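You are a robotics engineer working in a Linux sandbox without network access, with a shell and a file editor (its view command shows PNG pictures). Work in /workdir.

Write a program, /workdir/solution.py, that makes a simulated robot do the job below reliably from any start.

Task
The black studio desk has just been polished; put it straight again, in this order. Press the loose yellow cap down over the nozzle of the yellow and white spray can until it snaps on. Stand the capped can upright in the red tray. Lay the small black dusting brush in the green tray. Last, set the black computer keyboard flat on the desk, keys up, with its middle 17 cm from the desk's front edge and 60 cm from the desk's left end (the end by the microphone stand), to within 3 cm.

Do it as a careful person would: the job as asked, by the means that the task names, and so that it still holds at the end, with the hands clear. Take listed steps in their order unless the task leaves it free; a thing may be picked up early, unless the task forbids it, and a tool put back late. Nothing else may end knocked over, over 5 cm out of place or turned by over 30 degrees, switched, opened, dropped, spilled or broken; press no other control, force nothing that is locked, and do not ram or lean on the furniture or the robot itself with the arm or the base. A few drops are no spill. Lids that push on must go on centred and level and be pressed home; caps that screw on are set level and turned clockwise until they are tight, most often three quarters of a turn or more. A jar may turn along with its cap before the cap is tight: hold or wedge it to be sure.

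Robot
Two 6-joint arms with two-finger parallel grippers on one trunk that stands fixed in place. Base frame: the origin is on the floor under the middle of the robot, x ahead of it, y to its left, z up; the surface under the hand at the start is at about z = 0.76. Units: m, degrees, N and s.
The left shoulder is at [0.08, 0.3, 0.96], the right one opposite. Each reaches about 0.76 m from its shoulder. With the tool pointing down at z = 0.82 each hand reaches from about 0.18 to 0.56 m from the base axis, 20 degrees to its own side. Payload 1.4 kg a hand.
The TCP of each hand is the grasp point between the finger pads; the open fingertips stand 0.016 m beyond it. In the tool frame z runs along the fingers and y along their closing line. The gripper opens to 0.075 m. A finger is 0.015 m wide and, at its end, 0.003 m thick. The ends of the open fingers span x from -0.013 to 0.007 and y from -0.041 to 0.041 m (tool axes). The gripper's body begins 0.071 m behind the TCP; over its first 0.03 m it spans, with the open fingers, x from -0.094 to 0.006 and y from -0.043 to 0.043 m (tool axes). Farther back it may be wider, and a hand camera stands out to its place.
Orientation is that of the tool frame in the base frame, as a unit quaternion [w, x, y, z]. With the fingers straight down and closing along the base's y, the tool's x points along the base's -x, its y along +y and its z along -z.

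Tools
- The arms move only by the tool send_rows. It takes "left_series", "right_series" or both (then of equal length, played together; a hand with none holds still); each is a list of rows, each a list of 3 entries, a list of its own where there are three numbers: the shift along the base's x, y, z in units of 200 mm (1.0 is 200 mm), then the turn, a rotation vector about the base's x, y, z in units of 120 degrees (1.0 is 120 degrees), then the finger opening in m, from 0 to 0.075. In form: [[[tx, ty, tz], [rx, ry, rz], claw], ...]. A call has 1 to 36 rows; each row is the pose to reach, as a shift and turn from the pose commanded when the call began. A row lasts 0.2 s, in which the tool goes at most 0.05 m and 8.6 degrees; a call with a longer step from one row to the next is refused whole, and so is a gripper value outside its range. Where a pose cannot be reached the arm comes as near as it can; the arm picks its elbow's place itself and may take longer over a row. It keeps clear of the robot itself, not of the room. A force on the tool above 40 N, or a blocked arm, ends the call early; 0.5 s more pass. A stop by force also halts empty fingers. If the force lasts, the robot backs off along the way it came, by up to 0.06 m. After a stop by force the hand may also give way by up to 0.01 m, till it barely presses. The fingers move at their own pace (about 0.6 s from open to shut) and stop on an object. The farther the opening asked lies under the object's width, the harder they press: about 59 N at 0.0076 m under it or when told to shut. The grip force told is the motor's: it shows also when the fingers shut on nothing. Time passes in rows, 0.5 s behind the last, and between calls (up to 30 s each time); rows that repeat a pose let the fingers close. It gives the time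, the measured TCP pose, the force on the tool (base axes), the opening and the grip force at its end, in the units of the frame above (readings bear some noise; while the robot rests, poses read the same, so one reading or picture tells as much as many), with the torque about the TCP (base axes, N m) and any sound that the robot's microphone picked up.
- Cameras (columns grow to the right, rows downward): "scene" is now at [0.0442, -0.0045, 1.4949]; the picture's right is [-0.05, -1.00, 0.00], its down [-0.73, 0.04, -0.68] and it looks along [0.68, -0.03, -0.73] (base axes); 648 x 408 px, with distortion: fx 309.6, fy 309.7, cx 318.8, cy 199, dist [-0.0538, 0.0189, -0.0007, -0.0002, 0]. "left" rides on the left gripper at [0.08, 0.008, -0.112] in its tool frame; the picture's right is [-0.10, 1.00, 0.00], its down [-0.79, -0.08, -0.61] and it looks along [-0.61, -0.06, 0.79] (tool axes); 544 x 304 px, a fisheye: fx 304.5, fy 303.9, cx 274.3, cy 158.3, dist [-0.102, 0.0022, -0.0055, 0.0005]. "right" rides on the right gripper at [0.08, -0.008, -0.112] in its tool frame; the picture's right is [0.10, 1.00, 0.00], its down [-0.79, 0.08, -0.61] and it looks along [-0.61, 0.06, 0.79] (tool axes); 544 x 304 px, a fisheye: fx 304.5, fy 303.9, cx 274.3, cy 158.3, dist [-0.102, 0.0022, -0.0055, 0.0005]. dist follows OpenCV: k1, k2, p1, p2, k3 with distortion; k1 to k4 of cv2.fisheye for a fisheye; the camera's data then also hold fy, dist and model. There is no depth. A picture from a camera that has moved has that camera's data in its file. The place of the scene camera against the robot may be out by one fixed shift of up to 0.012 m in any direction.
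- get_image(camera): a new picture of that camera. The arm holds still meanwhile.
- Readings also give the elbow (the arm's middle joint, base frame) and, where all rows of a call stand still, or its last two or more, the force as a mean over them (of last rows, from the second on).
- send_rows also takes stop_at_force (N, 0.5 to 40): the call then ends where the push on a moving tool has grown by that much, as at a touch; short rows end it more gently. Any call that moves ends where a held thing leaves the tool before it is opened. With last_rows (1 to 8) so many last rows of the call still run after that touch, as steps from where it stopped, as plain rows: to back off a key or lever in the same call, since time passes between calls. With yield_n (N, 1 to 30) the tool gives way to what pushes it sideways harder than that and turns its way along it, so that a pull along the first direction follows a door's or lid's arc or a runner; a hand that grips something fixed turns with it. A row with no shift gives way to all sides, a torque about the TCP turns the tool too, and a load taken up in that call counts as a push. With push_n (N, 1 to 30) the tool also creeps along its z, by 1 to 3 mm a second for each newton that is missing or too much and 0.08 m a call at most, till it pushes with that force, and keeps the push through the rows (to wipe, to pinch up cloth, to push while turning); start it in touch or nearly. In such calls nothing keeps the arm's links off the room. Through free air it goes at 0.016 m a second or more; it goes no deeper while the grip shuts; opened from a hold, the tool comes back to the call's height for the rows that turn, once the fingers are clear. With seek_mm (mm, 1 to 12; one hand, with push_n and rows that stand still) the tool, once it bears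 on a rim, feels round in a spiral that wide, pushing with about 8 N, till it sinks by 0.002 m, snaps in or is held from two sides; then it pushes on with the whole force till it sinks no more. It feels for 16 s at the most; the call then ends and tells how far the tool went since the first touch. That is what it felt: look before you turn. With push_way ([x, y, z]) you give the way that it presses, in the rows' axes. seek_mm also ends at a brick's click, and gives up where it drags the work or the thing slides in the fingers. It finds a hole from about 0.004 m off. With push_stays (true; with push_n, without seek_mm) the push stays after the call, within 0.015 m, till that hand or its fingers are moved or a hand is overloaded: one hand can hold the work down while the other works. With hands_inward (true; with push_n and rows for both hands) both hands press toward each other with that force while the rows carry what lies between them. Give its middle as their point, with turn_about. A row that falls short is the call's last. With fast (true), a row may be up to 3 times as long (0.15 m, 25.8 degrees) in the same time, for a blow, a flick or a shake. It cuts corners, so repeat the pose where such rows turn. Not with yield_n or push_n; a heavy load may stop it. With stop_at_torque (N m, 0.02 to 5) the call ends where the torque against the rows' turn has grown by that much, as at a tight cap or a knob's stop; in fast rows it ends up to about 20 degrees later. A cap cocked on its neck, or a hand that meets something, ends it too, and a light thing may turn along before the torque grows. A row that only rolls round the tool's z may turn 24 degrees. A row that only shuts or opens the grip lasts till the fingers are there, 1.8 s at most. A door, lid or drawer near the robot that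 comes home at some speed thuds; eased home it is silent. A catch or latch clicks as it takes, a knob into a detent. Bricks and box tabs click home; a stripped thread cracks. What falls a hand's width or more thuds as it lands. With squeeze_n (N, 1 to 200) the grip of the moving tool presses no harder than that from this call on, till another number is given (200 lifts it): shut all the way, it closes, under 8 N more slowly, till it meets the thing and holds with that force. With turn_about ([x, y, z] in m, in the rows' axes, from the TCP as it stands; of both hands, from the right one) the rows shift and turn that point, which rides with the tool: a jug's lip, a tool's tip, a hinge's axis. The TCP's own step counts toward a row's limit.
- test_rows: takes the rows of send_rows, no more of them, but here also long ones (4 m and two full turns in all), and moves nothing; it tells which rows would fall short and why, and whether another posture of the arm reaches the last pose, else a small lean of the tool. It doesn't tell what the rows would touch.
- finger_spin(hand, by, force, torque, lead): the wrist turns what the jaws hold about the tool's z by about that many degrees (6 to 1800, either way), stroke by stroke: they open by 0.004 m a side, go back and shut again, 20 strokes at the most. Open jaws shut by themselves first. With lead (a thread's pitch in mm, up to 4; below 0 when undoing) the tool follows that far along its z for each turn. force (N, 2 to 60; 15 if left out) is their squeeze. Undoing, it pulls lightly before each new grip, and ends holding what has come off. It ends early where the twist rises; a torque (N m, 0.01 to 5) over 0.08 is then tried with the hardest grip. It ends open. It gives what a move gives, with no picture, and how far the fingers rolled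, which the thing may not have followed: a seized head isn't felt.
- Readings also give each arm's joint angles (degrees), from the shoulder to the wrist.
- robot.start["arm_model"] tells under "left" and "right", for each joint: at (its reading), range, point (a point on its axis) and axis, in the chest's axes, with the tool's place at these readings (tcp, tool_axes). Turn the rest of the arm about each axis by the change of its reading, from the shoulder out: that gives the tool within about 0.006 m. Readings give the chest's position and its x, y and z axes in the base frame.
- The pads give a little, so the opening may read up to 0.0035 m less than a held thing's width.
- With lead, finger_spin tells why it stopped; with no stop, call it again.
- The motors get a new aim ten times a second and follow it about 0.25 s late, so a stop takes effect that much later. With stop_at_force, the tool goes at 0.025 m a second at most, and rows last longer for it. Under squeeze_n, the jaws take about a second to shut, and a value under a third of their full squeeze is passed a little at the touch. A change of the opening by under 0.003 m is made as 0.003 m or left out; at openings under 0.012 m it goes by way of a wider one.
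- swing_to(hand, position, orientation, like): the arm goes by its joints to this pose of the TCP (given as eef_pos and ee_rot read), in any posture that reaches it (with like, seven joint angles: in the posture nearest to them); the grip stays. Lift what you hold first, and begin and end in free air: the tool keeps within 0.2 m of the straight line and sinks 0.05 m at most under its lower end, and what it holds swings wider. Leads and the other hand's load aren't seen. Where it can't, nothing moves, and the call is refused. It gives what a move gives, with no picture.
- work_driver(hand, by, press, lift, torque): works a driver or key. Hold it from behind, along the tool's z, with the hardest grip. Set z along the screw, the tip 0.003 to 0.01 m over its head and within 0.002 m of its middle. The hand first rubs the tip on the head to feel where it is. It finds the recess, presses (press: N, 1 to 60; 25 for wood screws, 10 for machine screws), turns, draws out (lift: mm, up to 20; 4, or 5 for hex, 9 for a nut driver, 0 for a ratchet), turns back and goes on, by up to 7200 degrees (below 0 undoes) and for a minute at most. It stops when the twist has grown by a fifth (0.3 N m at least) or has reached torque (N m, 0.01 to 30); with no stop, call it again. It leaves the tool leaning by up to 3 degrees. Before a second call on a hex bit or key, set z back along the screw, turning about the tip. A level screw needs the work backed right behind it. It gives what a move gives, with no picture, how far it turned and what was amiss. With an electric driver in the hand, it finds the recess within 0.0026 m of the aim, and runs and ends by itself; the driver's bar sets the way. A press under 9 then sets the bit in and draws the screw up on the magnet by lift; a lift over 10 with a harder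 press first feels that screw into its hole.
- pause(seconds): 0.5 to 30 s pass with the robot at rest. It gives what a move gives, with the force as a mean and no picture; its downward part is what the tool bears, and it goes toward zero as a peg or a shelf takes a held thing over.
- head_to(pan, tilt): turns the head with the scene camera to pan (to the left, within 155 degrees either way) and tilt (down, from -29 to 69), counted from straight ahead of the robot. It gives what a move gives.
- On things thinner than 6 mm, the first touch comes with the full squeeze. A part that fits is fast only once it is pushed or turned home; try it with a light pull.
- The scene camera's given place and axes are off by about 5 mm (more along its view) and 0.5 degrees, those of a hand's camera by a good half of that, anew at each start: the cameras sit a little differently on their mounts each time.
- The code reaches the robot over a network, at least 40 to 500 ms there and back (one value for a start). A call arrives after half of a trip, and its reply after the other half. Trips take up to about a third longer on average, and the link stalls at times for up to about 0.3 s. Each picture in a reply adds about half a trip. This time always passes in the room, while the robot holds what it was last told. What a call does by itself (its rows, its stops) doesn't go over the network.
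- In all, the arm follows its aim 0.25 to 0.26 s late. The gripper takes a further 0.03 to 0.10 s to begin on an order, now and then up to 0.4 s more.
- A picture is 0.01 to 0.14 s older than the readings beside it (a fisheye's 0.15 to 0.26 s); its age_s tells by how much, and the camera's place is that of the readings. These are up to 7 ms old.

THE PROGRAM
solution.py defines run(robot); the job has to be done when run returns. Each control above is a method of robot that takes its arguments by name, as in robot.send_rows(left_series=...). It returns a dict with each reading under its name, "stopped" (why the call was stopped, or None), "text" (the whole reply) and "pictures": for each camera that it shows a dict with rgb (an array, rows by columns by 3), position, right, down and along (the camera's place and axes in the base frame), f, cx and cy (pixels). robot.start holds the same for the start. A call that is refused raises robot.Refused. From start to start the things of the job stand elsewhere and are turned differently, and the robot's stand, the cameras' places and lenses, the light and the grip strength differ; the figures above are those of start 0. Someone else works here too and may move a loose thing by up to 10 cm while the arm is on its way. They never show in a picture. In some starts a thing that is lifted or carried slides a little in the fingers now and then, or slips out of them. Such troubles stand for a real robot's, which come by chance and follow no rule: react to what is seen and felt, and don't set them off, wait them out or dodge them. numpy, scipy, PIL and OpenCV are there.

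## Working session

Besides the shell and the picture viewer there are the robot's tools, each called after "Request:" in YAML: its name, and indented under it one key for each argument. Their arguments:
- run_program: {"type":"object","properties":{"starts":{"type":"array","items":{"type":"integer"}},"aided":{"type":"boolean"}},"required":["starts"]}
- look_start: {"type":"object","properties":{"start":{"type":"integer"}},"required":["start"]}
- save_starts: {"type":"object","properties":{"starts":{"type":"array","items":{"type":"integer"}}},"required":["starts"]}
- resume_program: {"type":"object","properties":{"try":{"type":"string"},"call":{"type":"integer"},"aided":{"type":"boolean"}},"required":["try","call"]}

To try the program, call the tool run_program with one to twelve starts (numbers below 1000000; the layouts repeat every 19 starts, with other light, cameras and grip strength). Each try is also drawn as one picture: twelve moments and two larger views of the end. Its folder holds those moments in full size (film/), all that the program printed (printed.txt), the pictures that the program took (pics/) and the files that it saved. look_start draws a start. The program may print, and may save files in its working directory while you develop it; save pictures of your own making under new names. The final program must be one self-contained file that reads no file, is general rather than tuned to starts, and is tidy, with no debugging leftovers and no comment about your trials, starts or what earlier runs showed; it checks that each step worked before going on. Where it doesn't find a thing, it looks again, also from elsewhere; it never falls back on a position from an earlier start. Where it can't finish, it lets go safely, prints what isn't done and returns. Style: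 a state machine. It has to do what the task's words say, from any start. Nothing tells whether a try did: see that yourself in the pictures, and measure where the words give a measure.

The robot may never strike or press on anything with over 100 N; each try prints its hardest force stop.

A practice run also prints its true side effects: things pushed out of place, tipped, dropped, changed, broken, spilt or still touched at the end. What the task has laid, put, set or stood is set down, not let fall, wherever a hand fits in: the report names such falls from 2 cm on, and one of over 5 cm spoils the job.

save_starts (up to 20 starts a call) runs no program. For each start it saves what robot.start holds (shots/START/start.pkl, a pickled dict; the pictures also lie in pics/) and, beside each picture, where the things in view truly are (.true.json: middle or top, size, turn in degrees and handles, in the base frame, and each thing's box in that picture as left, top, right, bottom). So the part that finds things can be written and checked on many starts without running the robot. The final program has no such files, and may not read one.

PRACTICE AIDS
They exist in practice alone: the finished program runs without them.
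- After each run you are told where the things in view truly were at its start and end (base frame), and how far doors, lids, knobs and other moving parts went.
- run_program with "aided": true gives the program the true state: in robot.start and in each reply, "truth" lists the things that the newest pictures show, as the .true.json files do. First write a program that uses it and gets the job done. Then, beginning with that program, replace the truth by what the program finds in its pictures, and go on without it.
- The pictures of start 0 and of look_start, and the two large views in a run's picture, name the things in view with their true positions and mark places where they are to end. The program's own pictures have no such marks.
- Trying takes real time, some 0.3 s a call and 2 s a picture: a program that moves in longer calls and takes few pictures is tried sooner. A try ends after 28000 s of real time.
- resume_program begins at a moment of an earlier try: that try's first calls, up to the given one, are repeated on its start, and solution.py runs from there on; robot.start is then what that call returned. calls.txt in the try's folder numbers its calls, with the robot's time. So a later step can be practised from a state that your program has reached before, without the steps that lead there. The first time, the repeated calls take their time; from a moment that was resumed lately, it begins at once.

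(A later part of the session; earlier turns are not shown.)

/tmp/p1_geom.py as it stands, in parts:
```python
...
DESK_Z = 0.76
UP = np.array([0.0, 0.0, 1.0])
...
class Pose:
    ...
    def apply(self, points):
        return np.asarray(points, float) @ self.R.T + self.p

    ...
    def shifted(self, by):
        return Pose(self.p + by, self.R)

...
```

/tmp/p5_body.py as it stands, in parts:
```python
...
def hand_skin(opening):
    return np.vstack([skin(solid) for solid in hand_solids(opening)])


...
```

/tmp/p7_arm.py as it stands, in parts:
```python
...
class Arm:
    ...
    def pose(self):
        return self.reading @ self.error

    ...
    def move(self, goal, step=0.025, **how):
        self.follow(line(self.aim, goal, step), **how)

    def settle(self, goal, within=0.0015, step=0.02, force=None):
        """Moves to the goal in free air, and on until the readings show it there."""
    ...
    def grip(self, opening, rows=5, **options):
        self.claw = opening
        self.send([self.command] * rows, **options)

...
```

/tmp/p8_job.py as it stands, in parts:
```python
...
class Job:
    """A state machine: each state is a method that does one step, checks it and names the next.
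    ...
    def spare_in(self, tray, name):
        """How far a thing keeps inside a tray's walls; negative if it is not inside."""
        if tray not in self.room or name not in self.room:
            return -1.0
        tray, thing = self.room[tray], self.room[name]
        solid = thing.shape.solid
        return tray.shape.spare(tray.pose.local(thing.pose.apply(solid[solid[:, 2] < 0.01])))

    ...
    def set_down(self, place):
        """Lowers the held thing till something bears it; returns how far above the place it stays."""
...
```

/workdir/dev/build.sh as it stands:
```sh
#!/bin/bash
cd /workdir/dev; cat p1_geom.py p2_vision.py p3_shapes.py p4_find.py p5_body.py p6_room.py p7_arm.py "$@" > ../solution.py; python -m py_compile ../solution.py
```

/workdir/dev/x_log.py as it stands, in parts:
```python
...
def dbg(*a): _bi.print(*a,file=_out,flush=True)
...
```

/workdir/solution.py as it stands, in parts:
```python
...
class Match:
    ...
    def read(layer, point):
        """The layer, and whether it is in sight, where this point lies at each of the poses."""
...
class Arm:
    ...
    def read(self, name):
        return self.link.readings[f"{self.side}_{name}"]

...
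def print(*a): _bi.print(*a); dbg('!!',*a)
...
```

Request:
run_program:
  starts: [1,2,14]

```text
start 1: the program ran to its end; ended at 221 s after 131 calls; force stops 0; side effects: none; picture: runs/037_start1/film.png
truly, at the start (base frame, m): furniture polish can middle [0.481, -0.136, 0.857], turned 95.0 degrees; reject tray top [0.53, -0.23, 0.763], turned -90.0 degrees; dusting brush middle [0.336, -0.289, 0.777], turned -139.0 degrees; tested tray top [0.48, -0.35, 0.763], turned 0.0 degrees; computer keyboard middle [0.429, 0.331, 0.768], turned -91.0 degrees; studio desk middle [0.71, -0.622, 0.384], turned -90.0 degrees; right shift key middle [0.4, 0.287, 0.784], slid to -0.0 (shut 0.0, open 0.004); menu key middle [0.381, 0.297, 0.784], slid to -0.0 (shut 0.0, open 0.004); slash key middle [0.4, 0.322, 0.784], slid to -0.0 (shut 0.0, open 0.004); quote key middle [0.419, 0.312, 0.784], slid to -0.0 (shut 0.0, open 0.004); function key middle [0.381, 0.32, 0.784], slid to -0.0 (shut 0.0, open 0.004); enter key middle [0.418, 0.282, 0.784], slid to -0.0 (shut 0.0, open 0.004); right control key middle [0.381, 0.273, 0.784], slid to -0.0 (shut 0.0, open 0.004); semicolon key middle [0.419, 0.331, 0.784], slid to -0.0 (shut 0.0, open 0.004); close bracket key middle [0.437, 0.298, 0.784], slid to -0.0 (shut 0.0, open 0.004); period key middle [0.4, 0.341, 0.784], slid to -0.0 (shut 0.0, open 0.004)
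truly, at the end (base frame, m): furniture polish can middle [0.481, -0.136, 0.857], turned 95.0 degrees; reject tray top [0.53, -0.23, 0.763], turned -90.0 degrees; dusting brush middle [0.481, -0.351, 0.78], turned -180.0 degrees; tested tray top [0.48, -0.35, 0.763], turned 0.0 degrees; computer keyboard middle [0.429, 0.331, 0.768], turned -91.0 degrees; studio desk middle [0.71, -0.622, 0.384], turned -90.0 degrees; microfiber cloth middle [0.418, -0.552, 0.763], its own corners [[0.308, -0.459, 0.763], [0.324, -0.656, 0.763], [0.521, -0.641, 0.766], [0.506, -0.445, 0.763]], 100% lying open; tested tray middle [0.48, -0.35, 0.772], turned 0.0 degrees; metronome rod middle [0.56, -0.625, 0.877], turned to 0.0 degrees (shut 0.0, open 22.0); metronome middle [0.599, -0.625, 0.86], turned -90.0 degrees; wireless mouse middle [0.62, -0.4, 0.779], turned -90.0 degrees; control key middle [0.384, 0.53, 0.784], slid to -0.0 (shut 0.0, open 0.004); reject tray middle [0.53, -0.23, 0.772], turned -90.0 degrees; system key middle [0.384, 0.507, 0.784], slid to -0.0 (shut 0.0, open 0.004); alt key middle [0.384, 0.484, 0.784], slid to -0.0 (shut 0.0, open 0.004); shift key middle [0.403, 0.521, 0.784], slid to -0.0 (shut 0.0, open 0.004)
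truly, parts that move: right shift key slides from 0 (shut) to 4 (open) mm: -0 at the start, -0 to -0 on the way, -0 at the end; menu key slides from 0 (shut) to 4 (open) mm: -0 at the start, -0 to -0 on the way, -0 at the end; slash key slides from 0 (shut) to 4 (open) mm: -0 at the start, -0 to -0 on the way, -0 at the end; quote key slides from 0 (shut) to 4 (open) mm: -0 at the start, -0 to -0 on the way, -0 at the end; function key slides from 0 (shut) to 4 (open) mm: -0 at the start, -0 to -0 on the way, -0 at the end; enter key slides from 0 (shut) to 4 (open) mm: -0 at the start, -0 to -0 on the way, -0 at the end; right control key slides from 0 (shut) to 4 (open) mm: -0 at the start, -0 to -0 on the way, -0 at the end; semicolon key slides from 0 (shut) to 4 (open) mm: -0 at the start, -0 to -0 on the way, -0 at the end
take_brush: the brush is not where it should be
Not done: cap not pressed on; can not in the red tray; keyboard not in its place

start 2: the program ran to its end; ended at 89 s after 71 calls; force stops 0; side effects: none; picture: runs/037_start2/film.png
truly, at the start (base frame, m): furniture polish can middle [0.415, -0.179, 0.857], turned 170.0 degrees; reject tray top [0.53, -0.23, 0.763], turned -90.0 degrees; dusting brush middle [0.349, -0.367, 0.777], turned -175.0 degrees; tested tray top [0.48, -0.35, 0.763], turned 0.0 degrees; computer keyboard middle [0.384, 0.269, 0.768], turned -91.0 degrees; studio desk middle [0.71, -0.622, 0.384], turned -90.0 degrees; o key middle [0.393, 0.292, 0.784], slid to -0.0 (shut 0.0, open 0.004); nine key middle [0.412, 0.301, 0.784], slid to -0.0 (shut 0.0, open 0.004); i key middle [0.393, 0.311, 0.784], slid to -0.0 (shut 0.0, open 0.004); zero key middle [0.411, 0.283, 0.784],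 slid to -0.0 (shut 0.0, open 0.004); p key middle [0.393, 0.274, 0.784], slid to -0.0 (shut 0.0, open 0.004); k key middle [0.374, 0.307, 0.784], slid to -0.0 (shut 0.0, open 0.004); eight key middle [0.412, 0.32, 0.784], slid to -0.0 (shut 0.0, open 0.004); l key middle [0.374, 0.288, 0.784], slid to -0.0 (shut 0.0, open 0.004); u key middle [0.393, 0.33, 0.784], slid to -0.0 (shut 0.0, open 0.004); minus key middle [0.411, 0.264, 0.784], slid to -0.0 (shut 0.0, open 0.004)
truly, at the end (base frame, m): furniture polish can middle [0.415, -0.179, 0.857], turned 170.0 degrees; reject tray top [0.53, -0.23, 0.763], turned -90.0 degrees; dusting brush middle [0.482, -0.349, 0.78], turned -180.0 degrees; tested tray top [0.48, -0.35, 0.763], turned 0.0 degrees; computer keyboard middle [0.384, 0.269, 0.768], turned -91.0 degrees; studio desk middle [0.71, -0.622, 0.384], turned -90.0 degrees; microfiber cloth middle [0.418, -0.552, 0.763], its own corners [[0.308, -0.459, 0.763], [0.324, -0.656, 0.763], [0.521, -0.641, 0.766], [0.506, -0.445, 0.763]], 100% lying open; tested tray middle [0.48, -0.35, 0.772], turned 0.0 degrees; metronome rod middle [0.56, -0.625, 0.877], turned to 0.0 degrees (shut 0.0, open 22.0); control key middle [0.339, 0.468, 0.784], slid to -0.0 (shut 0.0, open 0.004); system key middle [0.339, 0.445, 0.784], slid to -0.0 (shut 0.0, open 0.004); alt key middle [0.339, 0.422, 0.784], slid to -0.0 (shut 0.0, open 0.004); shift key middle [0.358, 0.459, 0.784], slid to -0.0 (shut 0.0, open 0.004); metronome middle [0.599, -0.625, 0.86], turned -90.0 degrees; wireless mouse middle [0.62, -0.4, 0.779], turned -90.0 degrees; reject tray middle [0.53, -0.23, 0.772], turned -90.0 degrees
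truly, parts that move: o key slides from 0 (shut) to 4 (open) mm: -0 at the start, -0 to -0 on the way, -0 at the end; nine key slides from 0 (shut) to 4 (open) mm: -0 at the start, -0 to -0 on the way, -0 at the end; i key slides from 0 (shut) to 4 (open) mm: -0 at the start, -0 to -0 on the way, -0 at the end; zero key slides from 0 (shut) to 4 (open) mm: -0 at the start, -0 to -0 on the way, -0 at the end; p key slides from 0 (shut) to 4 (open) mm: -0 at the start, -0 to -0 on the way, -0 at the end; k key slides from 0 (shut) to 4 (open) mm: -0 at the start, -0 to -0 on the way, -0 at the end; eight key slides from 0 (shut) to 4 (open) mm: -0 at the start, -0 to -0 on the way, -0 at the end; l key slides from 0 (shut) to 4 (open) mm: -0 at the start, -0 to -0 on the way, -0 at the end
lay_brush: no clear way to roll spot
lay_brush: no clear way to roll spot
Not done: cap not pressed on; can not in the red tray; keyboard not in its place

start 14: the program ran to its end; ended at 105 s after 72 calls; force stops 0; side effects: none; picture: runs/037_start14/film.png
truly, at the start (base frame, m): furniture polish can middle [0.493, -0.048, 0.857], turned 85.0 degrees; reject tray top [0.53, -0.18, 0.763], turned -90.0 degrees; dusting brush middle [0.339, -0.297, 0.777], turned 37.0 degrees; tested tray top [0.48, -0.3, 0.763], turned 0.0 degrees; computer keyboard middle [0.368, 0.332, 0.768], turned -91.0 degrees; studio desk middle [0.71, -0.572, 0.384], turned -90.0 degrees; equals key middle [0.395, 0.308, 0.784], slid to -0.0 (shut 0.0, open 0.004); backspace key middle [0.395, 0.28, 0.784], slid to -0.0 (shut 0.0, open 0.004); close bracket key middle [0.376, 0.299, 0.784], slid to -0.0 (shut 0.0, open 0.004); f ten key middle [0.42, 0.308, 0.784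], slid to -0.0 (shut 0.0, open 0.004); f eleven key middle [0.419, 0.289, 0.784], slid to -0.0 (shut 0.0, open 0.004); minus key middle [0.395, 0.327, 0.784], slid to -0.0 (shut 0.0, open 0.004); open bracket key middle [0.376, 0.318, 0.784], slid to -0.0 (shut 0.0, open 0.004); backslash key middle [0.376, 0.276, 0.784], slid to -0.0 (shut 0.0, open 0.004); f nine key middle [0.42, 0.327, 0.784], slid to -0.0 (shut 0.0, open 0.004); f twelve key middle [0.419, 0.271, 0.784], slid to -0.0 (shut 0.0, open 0.004)
truly, at the end (base frame, m): furniture polish can middle [0.493, -0.048, 0.857], turned 85.0 degrees; reject tray top [0.53, -0.18, 0.763], turned -90.0 degrees; dusting brush middle [0.477, -0.3, 0.78], turned 0.0 degrees; tested tray top [0.48, -0.3, 0.763], turned 0.0 degrees; computer keyboard middle [0.368, 0.332, 0.768], turned -91.0 degrees; studio desk middle [0.71, -0.572, 0.384], turned -90.0 degrees; microfiber cloth middle [0.418, -0.502, 0.763], its own corners [[0.308, -0.409, 0.763], [0.324, -0.606, 0.763], [0.521, -0.591, 0.766], [0.506, -0.395, 0.763]], 100% lying open; metronome rod middle [0.56, -0.575, 0.877], turned to 0.0 degrees (shut 0.0, open 22.0); tested tray middle [0.48, -0.3, 0.772], turned 0.0 degrees; control key middle [0.323, 0.531, 0.784], slid to -0.0 (shut 0.0, open 0.004); system key middle [0.323, 0.508, 0.784], slid to -0.0 (shut 0.0, open 0.004); metronome middle [0.599, -0.575, 0.86], turned -90.0 degrees; alt key middle [0.323, 0.485, 0.784], slid to -0.0 (shut 0.0, open 0.004); shift key middle [0.342, 0.522, 0.784], slid to -0.0 (shut 0.0, open 0.004); z key middle [0.341, 0.491, 0.784], slid to -0.0 (shut 0.0, open 0.004); x key middle [0.341, 0.473, 0.784], slid to -0.0 (shut 0.0, open 0.004)
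truly, parts that move: equals key slides from 0 (shut) to 4 (open) mm: -0 at the start, -0 to -0 on the way, -0 at the end; backspace key slides from 0 (shut) to 4 (open) mm: -0 at the start, -0 to -0 on the way, -0 at the end; close bracket key slides from 0 (shut) to 4 (open) mm: -0 at the start, -0 to -0 on the way, -0 at the end; f ten key slides from 0 (shut) to 4 (open) mm: -0 at the start, -0 to -0 on the way, -0 at the end; f eleven key slides from 0 (shut) to 4 (open) mm: -0 at the start, -0 to -0 on the way, -0 at the end; minus key slides from 0 (shut) to 4 (open) mm: -0 at the start, -0 to -0 on the way, -0 at the end; open bracket key slides from 0 (shut) to 4 (open) mm: -0 at the start, -0 to -0 on the way, -0 at the end; backslash key slides from 0 (shut) to 4 (open) mm: -0 at the start, -0 to -0 on the way, -0 at the end
lay_brush: no clear way to roll spot
lay_brush: no clear way to roll spot
Not done: cap not pressed on; can not in the red tray; keyboard not in its place
```

```bash
cd /workdir/dev && cat > x_roll.py <<'E'


def _skip(self):
    return 'take_brush' if self.spare_in('green tray','brush')<=-0.004 else 'finish'
Job.take_cap=_skip
_lay=Job.lay_brush
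def _roll(self):
    arm=self.right
    key=int(abs(self.link.robot.start['right_eef_pos'][0])*1e4+abs(self.link.robot.start['left_eef_pos'][1])*1e4)
    n=self.visits['lay_brush']
    sh=self.room['brush'].shape
    dbg('ROLL visit',n,'shape',type(sh).__name__,getattr(sh,'roll',None))
    if n>3 or sh.roll==180: return _lay(self)
    place=self.hold.taken_from
    sign=(1 if key%2 else -1) if sh.roll==0 else (-1 if sh.roll>0 else 1)
    self.set_down(place)
    self.hold=None; self.room.things.pop('brush')
    arm.move(arm.pose,force=(0,0,0),free=False)
    arm.grip(0.07,4)
    tip=arm.pose.apply(hand_skin(0.07))[:,2].min()-DESK_Z
    arm.settle(arm.aim.shifted(((0.026 if sh.roll==0 else 0.015)-tip)*UP),0.002)
    side=place.R[:,1]*sign
    arm.move(arm.aim.shifted(side*(0.035-sh.width/2+0.028)),0.03)
    arm.move(arm.aim.shifted(0.05*UP))
    return 'survey'
Job.lay_brush=_roll
E
./build.sh p8_job.py x_log.py x_dbg.py x_roll.py
```

```text
(no output)
```

Request:
run_program:
  starts: [1,12,14]

```text
start 1: the program ran to its end; ended at 458 s after 270 calls; force stops 0; side effects: brush desk on the floor; brush desk was dropped, not set down; picture: runs/038_start1/film.png
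truly, at the start (base frame, m): furniture polish can middle [0.481, -0.136, 0.857], turned 95.0 degrees; reject tray top [0.53, -0.23, 0.763], turned -90.0 degrees; dusting brush middle [0.336, -0.289, 0.777], turned -139.0 degrees; tested tray top [0.48, -0.35, 0.763], turned 0.0 degrees; computer keyboard middle [0.429, 0.331, 0.768], turned -91.0 degrees; studio desk middle [0.71, -0.622, 0.384], turned -90.0 degrees; right shift key middle [0.4, 0.287, 0.784], slid to -0.0 (shut 0.0, open 0.004); menu key middle [0.381, 0.297, 0.784], slid to -0.0 (shut 0.0, open 0.004); slash key middle [0.4, 0.322, 0.784], slid to -0.0 (shut 0.0, open 0.004); quote key middle [0.419, 0.312, 0.784], slid to -0.0 (shut 0.0, open 0.004); function key middle [0.381, 0.32, 0.784], slid to -0.0 (shut 0.0, open 0.004); enter key middle [0.418, 0.282, 0.784], slid to -0.0 (shut 0.0, open 0.004); right control key middle [0.381, 0.273, 0.784], slid to -0.0 (shut 0.0, open 0.004); semicolon key middle [0.419, 0.331, 0.784], slid to -0.0 (shut 0.0, open 0.004); close bracket key middle [0.437, 0.298, 0.784], slid to -0.0 (shut 0.0, open 0.004); period key middle [0.4, 0.341, 0.784], slid to -0.0 (shut 0.0, open 0.004)
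truly, at the end (base frame, m): furniture polish can middle [0.481, -0.136, 0.857], turned 95.0 degrees; reject tray top [0.53, -0.23, 0.763], turned -90.0 degrees; dusting brush middle [0.153, -0.371, 0.02], turned 61.0 degrees; tested tray top [0.48, -0.35, 0.763], turned 0.0 degrees; computer keyboard middle [0.429, 0.331, 0.768], turned -91.0 degrees; studio desk middle [0.71, -0.622, 0.384], turned -90.0 degrees; microfiber cloth middle [0.418, -0.552, 0.763], its own corners [[0.308, -0.459, 0.763], [0.324, -0.656, 0.763], [0.521, -0.641, 0.766], [0.506, -0.445, 0.763]], 100% lying open; tested tray middle [0.48, -0.35, 0.772], turned 0.0 degrees; metronome rod middle [0.56, -0.625, 0.877], turned to 0.0 degrees (shut 0.0, open 22.0); metronome middle [0.599, -0.625, 0.86], turned -90.0 degrees; wireless mouse middle [0.62, -0.4, 0.779], turned -90.0 degrees; reject tray middle [0.53, -0.23, 0.772], turned -90.0 degrees; control key middle [0.384, 0.53, 0.784], slid to -0.0 (shut 0.0, open 0.004); system key middle [0.384, 0.507, 0.784], slid to -0.0 (shut 0.0, open 0.004); alt key middle [0.384, 0.484, 0.784], slid to -0.0 (shut 0.0, open 0.004); shift key middle [0.403, 0.521, 0.784], slid to -0.0 (shut 0.0, open 0.004)
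truly, parts that move: right shift key slides from 0 (shut) to 4 (open) mm: -0 at the start, -0 to -0 on the way, -0 at the end; menu key slides from 0 (shut) to 4 (open) mm: -0 at the start, -0 to -0 on the way, -0 at the end; slash key slides from 0 (shut) to 4 (open) mm: -0 at the start, -0 to -0 on the way, -0 at the end; quote key slides from 0 (shut) to 4 (open) mm: -0 at the start, -0 to -0 on the way, -0 at the end; function key slides from 0 (shut) to 4 (open) mm: -0 at the start, -0 to -0 on the way, -0 at the end; enter key slides from 0 (shut) to 4 (open) mm: -0 at the start, -0 to -0 on the way, -0 at the end; right control key slides from 0 (shut) to 4 (open) mm: -0 at the start, -0 to -0 on the way, -0 at the end; semicolon key slides from 0 (shut) to 4 (open) mm: -0 at the start, -0 to -0 on the way, -0 at the end
take_brush: the brush is not where it should be
take_brush: the brush is not where it should be
take_brush: the brush is not to be seen
take_brush: no clear way to the brush
take_brush: the brush is not where it should be
take_brush: the brush is not where it should be
Not done: cap not pressed on; can not in the red tray; brush not in the green tray; keyboard not in its place

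start 12: the program ran to its end; ended at 250 s after 200 calls; force stops 0; side effects: none; picture: runs/038_start12/film.png
truly, at the start (base frame, m): furniture polish can middle [0.503, 0.024, 0.857], turned -138.0 degrees; reject tray top [0.53, -0.13, 0.763], turned -90.0 degrees; dusting brush middle [0.382, -0.099, 0.777], turned -132.0 degrees; tested tray top [0.48, -0.25, 0.763], turned 0.0 degrees; computer keyboard middle [0.369, 0.373, 0.768], turned -91.0 degrees; studio desk middle [0.71, -0.522, 0.384], turned -90.0 degrees; insert key middle [0.395, 0.288, 0.784], slid to -0.0 (shut 0.0, open 0.004); backspace key middle [0.396, 0.321, 0.784], slid to -0.0 (shut 0.0, open 0.004); delete key middle [0.376, 0.289, 0.784], slid to -0.0 (shut 0.0, open 0.004); print key middle [0.42, 0.288, 0.784], slid to -0.0 (shut 0.0, open 0.004); f twelve key middle [0.42, 0.312, 0.784], slid to -0.0 (shut 0.0, open 0.004); backslash key middle [0.377, 0.317, 0.784], slid to -0.0 (shut 0.0, open 0.004); home key middle [0.395, 0.27, 0.784], slid to -0.0 (shut 0.0, open 0.004); end key middle [0.376, 0.27, 0.784], slid to -0.0 (shut 0.0, open 0.004); scroll key middle [0.42, 0.269, 0.784], slid to -0.0 (shut 0.0, open 0.004); f eleven key middle [0.42, 0.33, 0.784], slid to -0.0 (shut 0.0, open 0.004)
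truly, at the end (base frame, m): furniture polish can middle [0.503, 0.024, 0.857], turned -138.0 degrees; reject tray top [0.544, -0.132, 0.763], turned -84.0 degrees; dusting brush middle [0.484, -0.259, 0.777], turned -174.0 degrees; tested tray top [0.483, -0.259, 0.763], turned 6.0 degrees; computer keyboard middle [0.369, 0.373, 0.768], turned -91.0 degrees; studio desk middle [0.71, -0.522, 0.384], turned -90.0 degrees; microfiber cloth middle [0.418, -0.452, 0.763], its own corners [[0.308, -0.359, 0.763], [0.324, -0.556, 0.763], [0.521, -0.541, 0.766], [0.506, -0.345, 0.763]], 100% lying open; metronome weight middle [0.56, -0.525, 0.902], slid to 0.04 (shut 0.0, open 0.075); metronome rod middle [0.56, -0.525, 0.877], turned to 0.0 degrees (shut 0.0, open 22.0); metronome middle [0.599, -0.525, 0.86], turned -90.0 degrees; tested tray middle [0.483, -0.259, 0.772], turned 6.0 degrees; system key middle [0.324, 0.549, 0.784], slid to -0.0 (shut 0.0, open 0.004); control key middle [0.324, 0.572, 0.784], slid to -0.0 (shut 0.0, open 0.004); alt key middle [0.324, 0.526, 0.784], slid to -0.0 (shut 0.0, open 0.004); shift key middle [0.343, 0.563, 0.784], slid to -0.0 (shut 0.0, open 0.004); space bar middle [0.323, 0.455, 0.784], slid to -0.0 (shut 0.0, open 0.004)
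truly, parts that move: insert key slides from 0 (shut) to 4 (open) mm: -0 at the start, -0 to -0 on the way, -0 at the end; backspace key slides from 0 (shut) to 4 (open) mm: -0 at the start, -0 to -0 on the way, -0 at the end; delete key slides from 0 (shut) to 4 (open) mm: -0 at the start, -0 to -0 on the way, -0 at the end; print key slides from 0 (shut) to 4 (open) mm: -0 at the start, -0 to -0 on the way, -0 at the end; f twelve key slides from 0 (shut) to 4 (open) mm: -0 at the start, -0 to -0 on the way, -0 at the end; backslash key slides from 0 (shut) to 4 (open) mm: -0 at the start, -0 to -0 on the way, -0 at the end; home key slides from 0 (shut) to 4 (open) mm: -0 at the start, -0 to -0 on the way, -0 at the end; end key slides from 0 (shut) to 4 (open) mm: -0 at the start, -0 to -0 on the way, -0 at the end
Not done: cap not pressed on; can not in the red tray; keyboard not in its place

start 14: the program ran to its end; ended at 350 s after 233 calls; force stops 0; side effects: none; picture: runs/038_start14/film.png
truly, at the start (base frame, m): furniture polish can middle [0.493, -0.048, 0.857], turned 85.0 degrees; reject tray top [0.53, -0.18, 0.763], turned -90.0 degrees; dusting brush middle [0.339, -0.297, 0.777], turned 37.0 degrees; tested tray top [0.48, -0.3, 0.763], turned 0.0 degrees; computer keyboard middle [0.368, 0.332, 0.768], turned -91.0 degrees; studio desk middle [0.71, -0.572, 0.384], turned -90.0 degrees; equals key middle [0.395, 0.308, 0.784], slid to -0.0 (shut 0.0, open 0.004); backspace key middle [0.395, 0.28, 0.784], slid to -0.0 (shut 0.0, open 0.004); close bracket key middle [0.376, 0.299, 0.784], slid to -0.0 (shut 0.0, open 0.004); f ten key middle [0.42, 0.308, 0.784], slid to -0.0 (shut 0.0, open 0.004);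 f eleven key middle [0.419, 0.289, 0.784], slid to -0.0 (shut 0.0, open 0.004); minus key middle [0.395, 0.327, 0.784], slid to -0.0 (shut 0.0, open 0.004); open bracket key middle [0.376, 0.318, 0.784], slid to -0.0 (shut 0.0, open 0.004); backslash key middle [0.376, 0.276, 0.784], slid to -0.0 (shut 0.0, open 0.004); f nine key middle [0.42, 0.327, 0.784], slid to -0.0 (shut 0.0, open 0.004); f twelve key middle [0.419, 0.271, 0.784], slid to -0.0 (shut 0.0, open 0.004)
truly, at the end (base frame, m): furniture polish can middle [0.493, -0.048, 0.857], turned 85.0 degrees; reject tray top [0.53, -0.18, 0.763], turned -90.0 degrees; dusting brush middle [0.482, -0.298, 0.78], turned 1.0 degrees; tested tray top [0.48, -0.3, 0.763], turned 0.0 degrees; computer keyboard middle [0.368, 0.332, 0.768], turned -91.0 degrees; studio desk middle [0.71, -0.572, 0.384], turned -90.0 degrees; microfiber cloth middle [0.418, -0.502, 0.763], its own corners [[0.308, -0.409, 0.763], [0.324, -0.606, 0.763], [0.521, -0.591, 0.766], [0.506, -0.395, 0.763]], 100% lying open; metronome weight middle [0.56, -0.575, 0.902], slid to 0.04 (shut 0.0, open 0.075); metronome rod middle [0.56, -0.575, 0.877], turned to 0.0 degrees (shut 0.0, open 22.0); tested tray middle [0.48, -0.3, 0.772], turned 0.0 degrees; metronome middle [0.599, -0.575, 0.86], turned -90.0 degrees; control key middle [0.323, 0.531, 0.784], slid to -0.0 (shut 0.0, open 0.004); system key middle [0.323, 0.508, 0.784], slid to -0.0 (shut 0.0, open 0.004); alt key middle [0.323, 0.485, 0.784], slid to -0.0 (shut 0.0, open 0.004); shift key middle [0.342, 0.522, 0.784], slid to -0.0 (shut 0.0, open 0.004); z key middle [0.341, 0.491, 0.784], slid to -0.0 (shut 0.0, open 0.004)
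truly, parts that move: equals key slides from 0 (shut) to 4 (open) mm: -0 at the start, -0 to -0 on the way, -0 at the end; backspace key slides from 0 (shut) to 4 (open) mm: -0 at the start, -0 to -0 on the way, -0 at the end; close bracket key slides from 0 (shut) to 4 (open) mm: -0 at the start, -0 to -0 on the way, -0 at the end; f ten key slides from 0 (shut) to 4 (open) mm: -0 at the start, -0 to -0 on the way, -0 at the end; f eleven key slides from 0 (shut) to 4 (open) mm: -0 at the start, -0 to -0 on the way, -0 at the end; minus key slides from 0 (shut) to 4 (open) mm: -0 at the start, -0 to -0 on the way, -0 at the end; open bracket key slides from 0 (shut) to 4 (open) mm: -0 at the start, -0 to -0 on the way, -0 at the end; backslash key slides from 0 (shut) to 4 (open) mm: -0 at the start, -0 to -0 on the way, -0 at the end
take_brush: the brush is not where it should be
take_brush: the brush is not where it should be
Not done: cap not pressed on; can not in the red tray; keyboard not in its place
```

```bash
cd /workdir/dev && for s in 1 12 14; do echo "--- $s"; grep -E '^==|!!|ROLL|   S |\*\*' /workdir/runs/038_start$s/log.txt | sed -E "s/.*('green tray': \([^)]*\)).*('brush': \([^)]*\)).*/S \1 \2/; s/^   S \{.*/S none/; s/ t [0-9.]+//" | cut -c1-120 | tr '\n' '|' | sed 's/== //g; s/green tray/g/g; s/.brush.: /b/g'; echo; done
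```

```text
--- 1
survey 3|S 'g': (481, -346, 0) b(334, -287, 41)|take_brush 16|ROLL visit 1 shape UprightBrush 0|survey 51|S 'g': (481, -346, 0) b(315, -267, 45)|take_brush 60|ROLL visit 2 shape UprightBrush 0|   ** 92  ['heard: thud']|survey 93|S 'g': (481, -347, 0) b(600, -404, -14)|take_brush 114|!! take_brush: the brush is not where it should be|back_off 120|survey 120|S 'g': (481, -347, 0) b(560, -390, -30)|take_brush 141|!! take_brush: the brush is not where it should be|back_off 147|survey 147|S none|take_brush 168|!! take_brush: the brush is not to be seen|back_off 168|survey 168|S 'g': (482, -348, 0) b(518, -168, 6)|take_brush 189|!! take_brush: no clear way to the brush|back_off 190|survey 190|S 'g': (483, -349, 0) b(364, -238, -5)|take_brush 211|!! take_brush: the brush is not where it should be|back_off 217|survey 217|S 'g': (482, -348, 0) b(630, -35, 74)|take_brush 238|!! take_brush: the brush is not where it should be|back_off 248|survey 248|S 'g': (481, -348, 0) b(598, -406, -14)|give_up 269|!! Not done: cap not pressed on; can not in the red tray; brush not in the g; keyboard not in its place|
--- 12
survey 3|S 'g': (480, -245, 1) b(377, -96, 49)|take_brush 16|ROLL visit 1 shape UprightBrush 0|survey 49|S 'g': (478, -245, 0) b(410, -130, 46)|take_brush 58|ROLL visit 2 shape Brush 90|survey 98|S 'g': (479, -244, -1) b(427, -147, 49)|take_brush 104|ROLL visit 3 shape Brush 90|survey 143|S 'g': (481, -254, 4) b(443, -163, 49)|take_brush 149|ROLL visit 4 shape Brush 90|lay_brush 170|survey 195|S 'g': (481, -253, 5) b(472, -261, 6)|finish 201|!! Not done: cap not pressed on; can not in the red tray; keyboard not in its place|
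--- 14
survey 3|S 'g': (481, -300, 0) b(337, -297, 36)|take_brush 16|ROLL visit 1 shape UprightBrush 0|survey 48|S 'g': (479, -298, 0) b(317, -275, 36)|take_brush 57|ROLL visit 2 shape UprightBrush 0|survey 90|S 'g': (479, -299, 0) b(590, -127, 66)|take_brush 111|!! take_brush: the brush is not where it should be|back_off 117|survey 117|S 'g': (478, -298, 0) b(315, -244, 42)|take_brush 138|!! take_brush: the brush is not where it should be|back_off 144|survey 144|S 'g': (478, -295, 0) b(356, -280, 41)|take_brush 150|ROLL visit 3 shape UprightBrush 0|survey 182|S 'g': (479, -295, 0) b(338, -259, 41)|take_brush 188|ROLL visit 4 shape UprightBrush 0|lay_brush 206|survey 228|S 'g': (480, -293, 0) b(480, -293, 4)|finish 234|!! Not done: cap not pressed on; can not in the red tray; keyboard not in its place|
```

```bash
cd /workdir/dev && ./build.sh p8_job.py && python - <<'E'
import re,ast,collections
src=open('/workdir/solution.py').read(); t=ast.parse(src)
words=collections.Counter(re.findall(r'[A-Za-z_]\w*',src))
names=set()
for n in ast.walk(t):
    if isinstance(n,(ast.FunctionDef,ast.ClassDef)): names.add(n.name)
    if isinstance(n,ast.Name) and isinstance(n.ctx,ast.Store): names.add(n.id)
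    if isinstance(n,ast.Attribute) and isinstance(n.ctx,ast.Store): names.add(n.attr)
    if isinstance(n,ast.arg): names.add(n.arg)
print('once:',[n for n in sorted(names) if words[n]==1])
for l in 'shade any colourful busy rough plain white pale yellow tufts sandy yellowish red green'.split(): print(l,src.count(f'"{l}"'),end='; ')
print()
for i,l in enumerate(src.split('\n')):
    if len(l)>120: print(i+1,len(l),l.strip()[:150])
print(src.count('\n'))
E
cat ed.py
```

```text
once: ['__contains__', '__getitem__', '__matmul__', 'at_height']
shade 10; any 2; colourful 2; busy 3; rough 2; plain 3; white 2; pale 4; yellow 2; tufts 5; sandy 5; yellowish 5; red 2; green 2; 
303 124 return cv2.morphologyEx(cv2.GaussianBlur(60 * np.log((r + 8) / (b + 8)), (0, 0), 0.8), cv2.MORPH_CLOSE, np.ones((1, 9)))
708 121 marks += [Mark("plain", *contrast, part, 0.006 * out) for part in np.array_split(points, 2 if out[1] else 1)]
759 123 self.marks += [Mark("busy", 4.5, 2.5, lattice((-0.03, 0, 0.03), end * (y + 0.025), self.plate)) for end in (-1, 1)]
1191 123 self.drift = np.clip(self.drift + 0.9 * short - (friction - self.friction) * self.way, -MOST_DRIFT, MOST_DRIFT)
1446 122 room.keep("brush", *so_far, *(room.match("brush", SHAPES[kind], views, *area) for kind in ("brush", "tufts")))
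1477 125 points, ignore = np.vstack([points, self.hold.pose.apply(self.room[self.held].shape.skin)]), (self.held, *ignore)
1486 123 ways = [] if high else [(0, 0)] + [(higher + rise, drawn_in) for rise in (0, 0.03, 0.07) for drawn_in in (0, 0.09)]
1492 135 path = [pose for leg, far in ((line(start, a, 0.03), a is not start), (across, True), (line(b, goal, 0.03), b is not goal))
1494 124 if all(self.clearance(arm, pose) > min(margin, *(c + 0.2 * np.linalg.norm(pose.p - p) for p, c in ends)) - 0.002
1609 128 return {"cap": "bring_cap", "can": "stand_can" if self.cap_is_on() else "put_down", "brush": "lay_brush"}[self.held]
1640 122 options.append((pitch + 0.15 * abs(off) + 2 * max(8 - slack, 0) + 1500 * max(0.025 - room, 0), poses))
1726 129 if min(arm.slack(pose) for pose in poses) > 0 and min(self.clearance(arm, pose, ("can",)) for pose in poses) > 0.008:
1808 128 if min(arm.slack(pose) for pose in poses) > 0 and min(self.clearance(arm, pose, (tray,)) for pose in poses) > 0.004:
1836 127 for yaw, roll, along in itertools.product((brush.yaw, brush.yaw + 180), (0, -12, 12, -20, 20), (0, -0.015, -0.03)):
1839 132 poses = [grasp @ Pose(back) for back in ([0.025, 0, -0.055], [0, 0, -0.03], [0, 0, 0])] + [grasp.shifted(0.05 * UP)]
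1883 131 run = length if abs(askew + rate * length) < 0.2 or not offset else max(np.sign(rate) * 0.2 - askew, 0, key=abs) / rate
1885 127 start = Pose(keyboard.pose.p - (half + front + RUN_UP) * way + offset * across + (TIP_HEIGHT - tip) * UP, axes)
1887 137 if all(arm.slack(pose) > 4 for pose in poses) and min(self.clearance(arm, p, ("keyboard",), 0.0) for p in poses) > 0.008:
1898 122 options = self.strokes(np.sign(off[axis]) * np.eye(3)[axis], abs(off[axis])) if abs(off[axis]) > 0.011 else []
2042
def sub(f,a,b):
    s=open(f).read(); assert s.count(a)>=1,(f,a); open(f,'w').write(s.replace(a,b,1))
def rep(f,a,b,new):
    s=open(f).read(); i=s.index(a); j=s.index(b,i); open(f,'w').write(s[:i]+new+s[j:])
```

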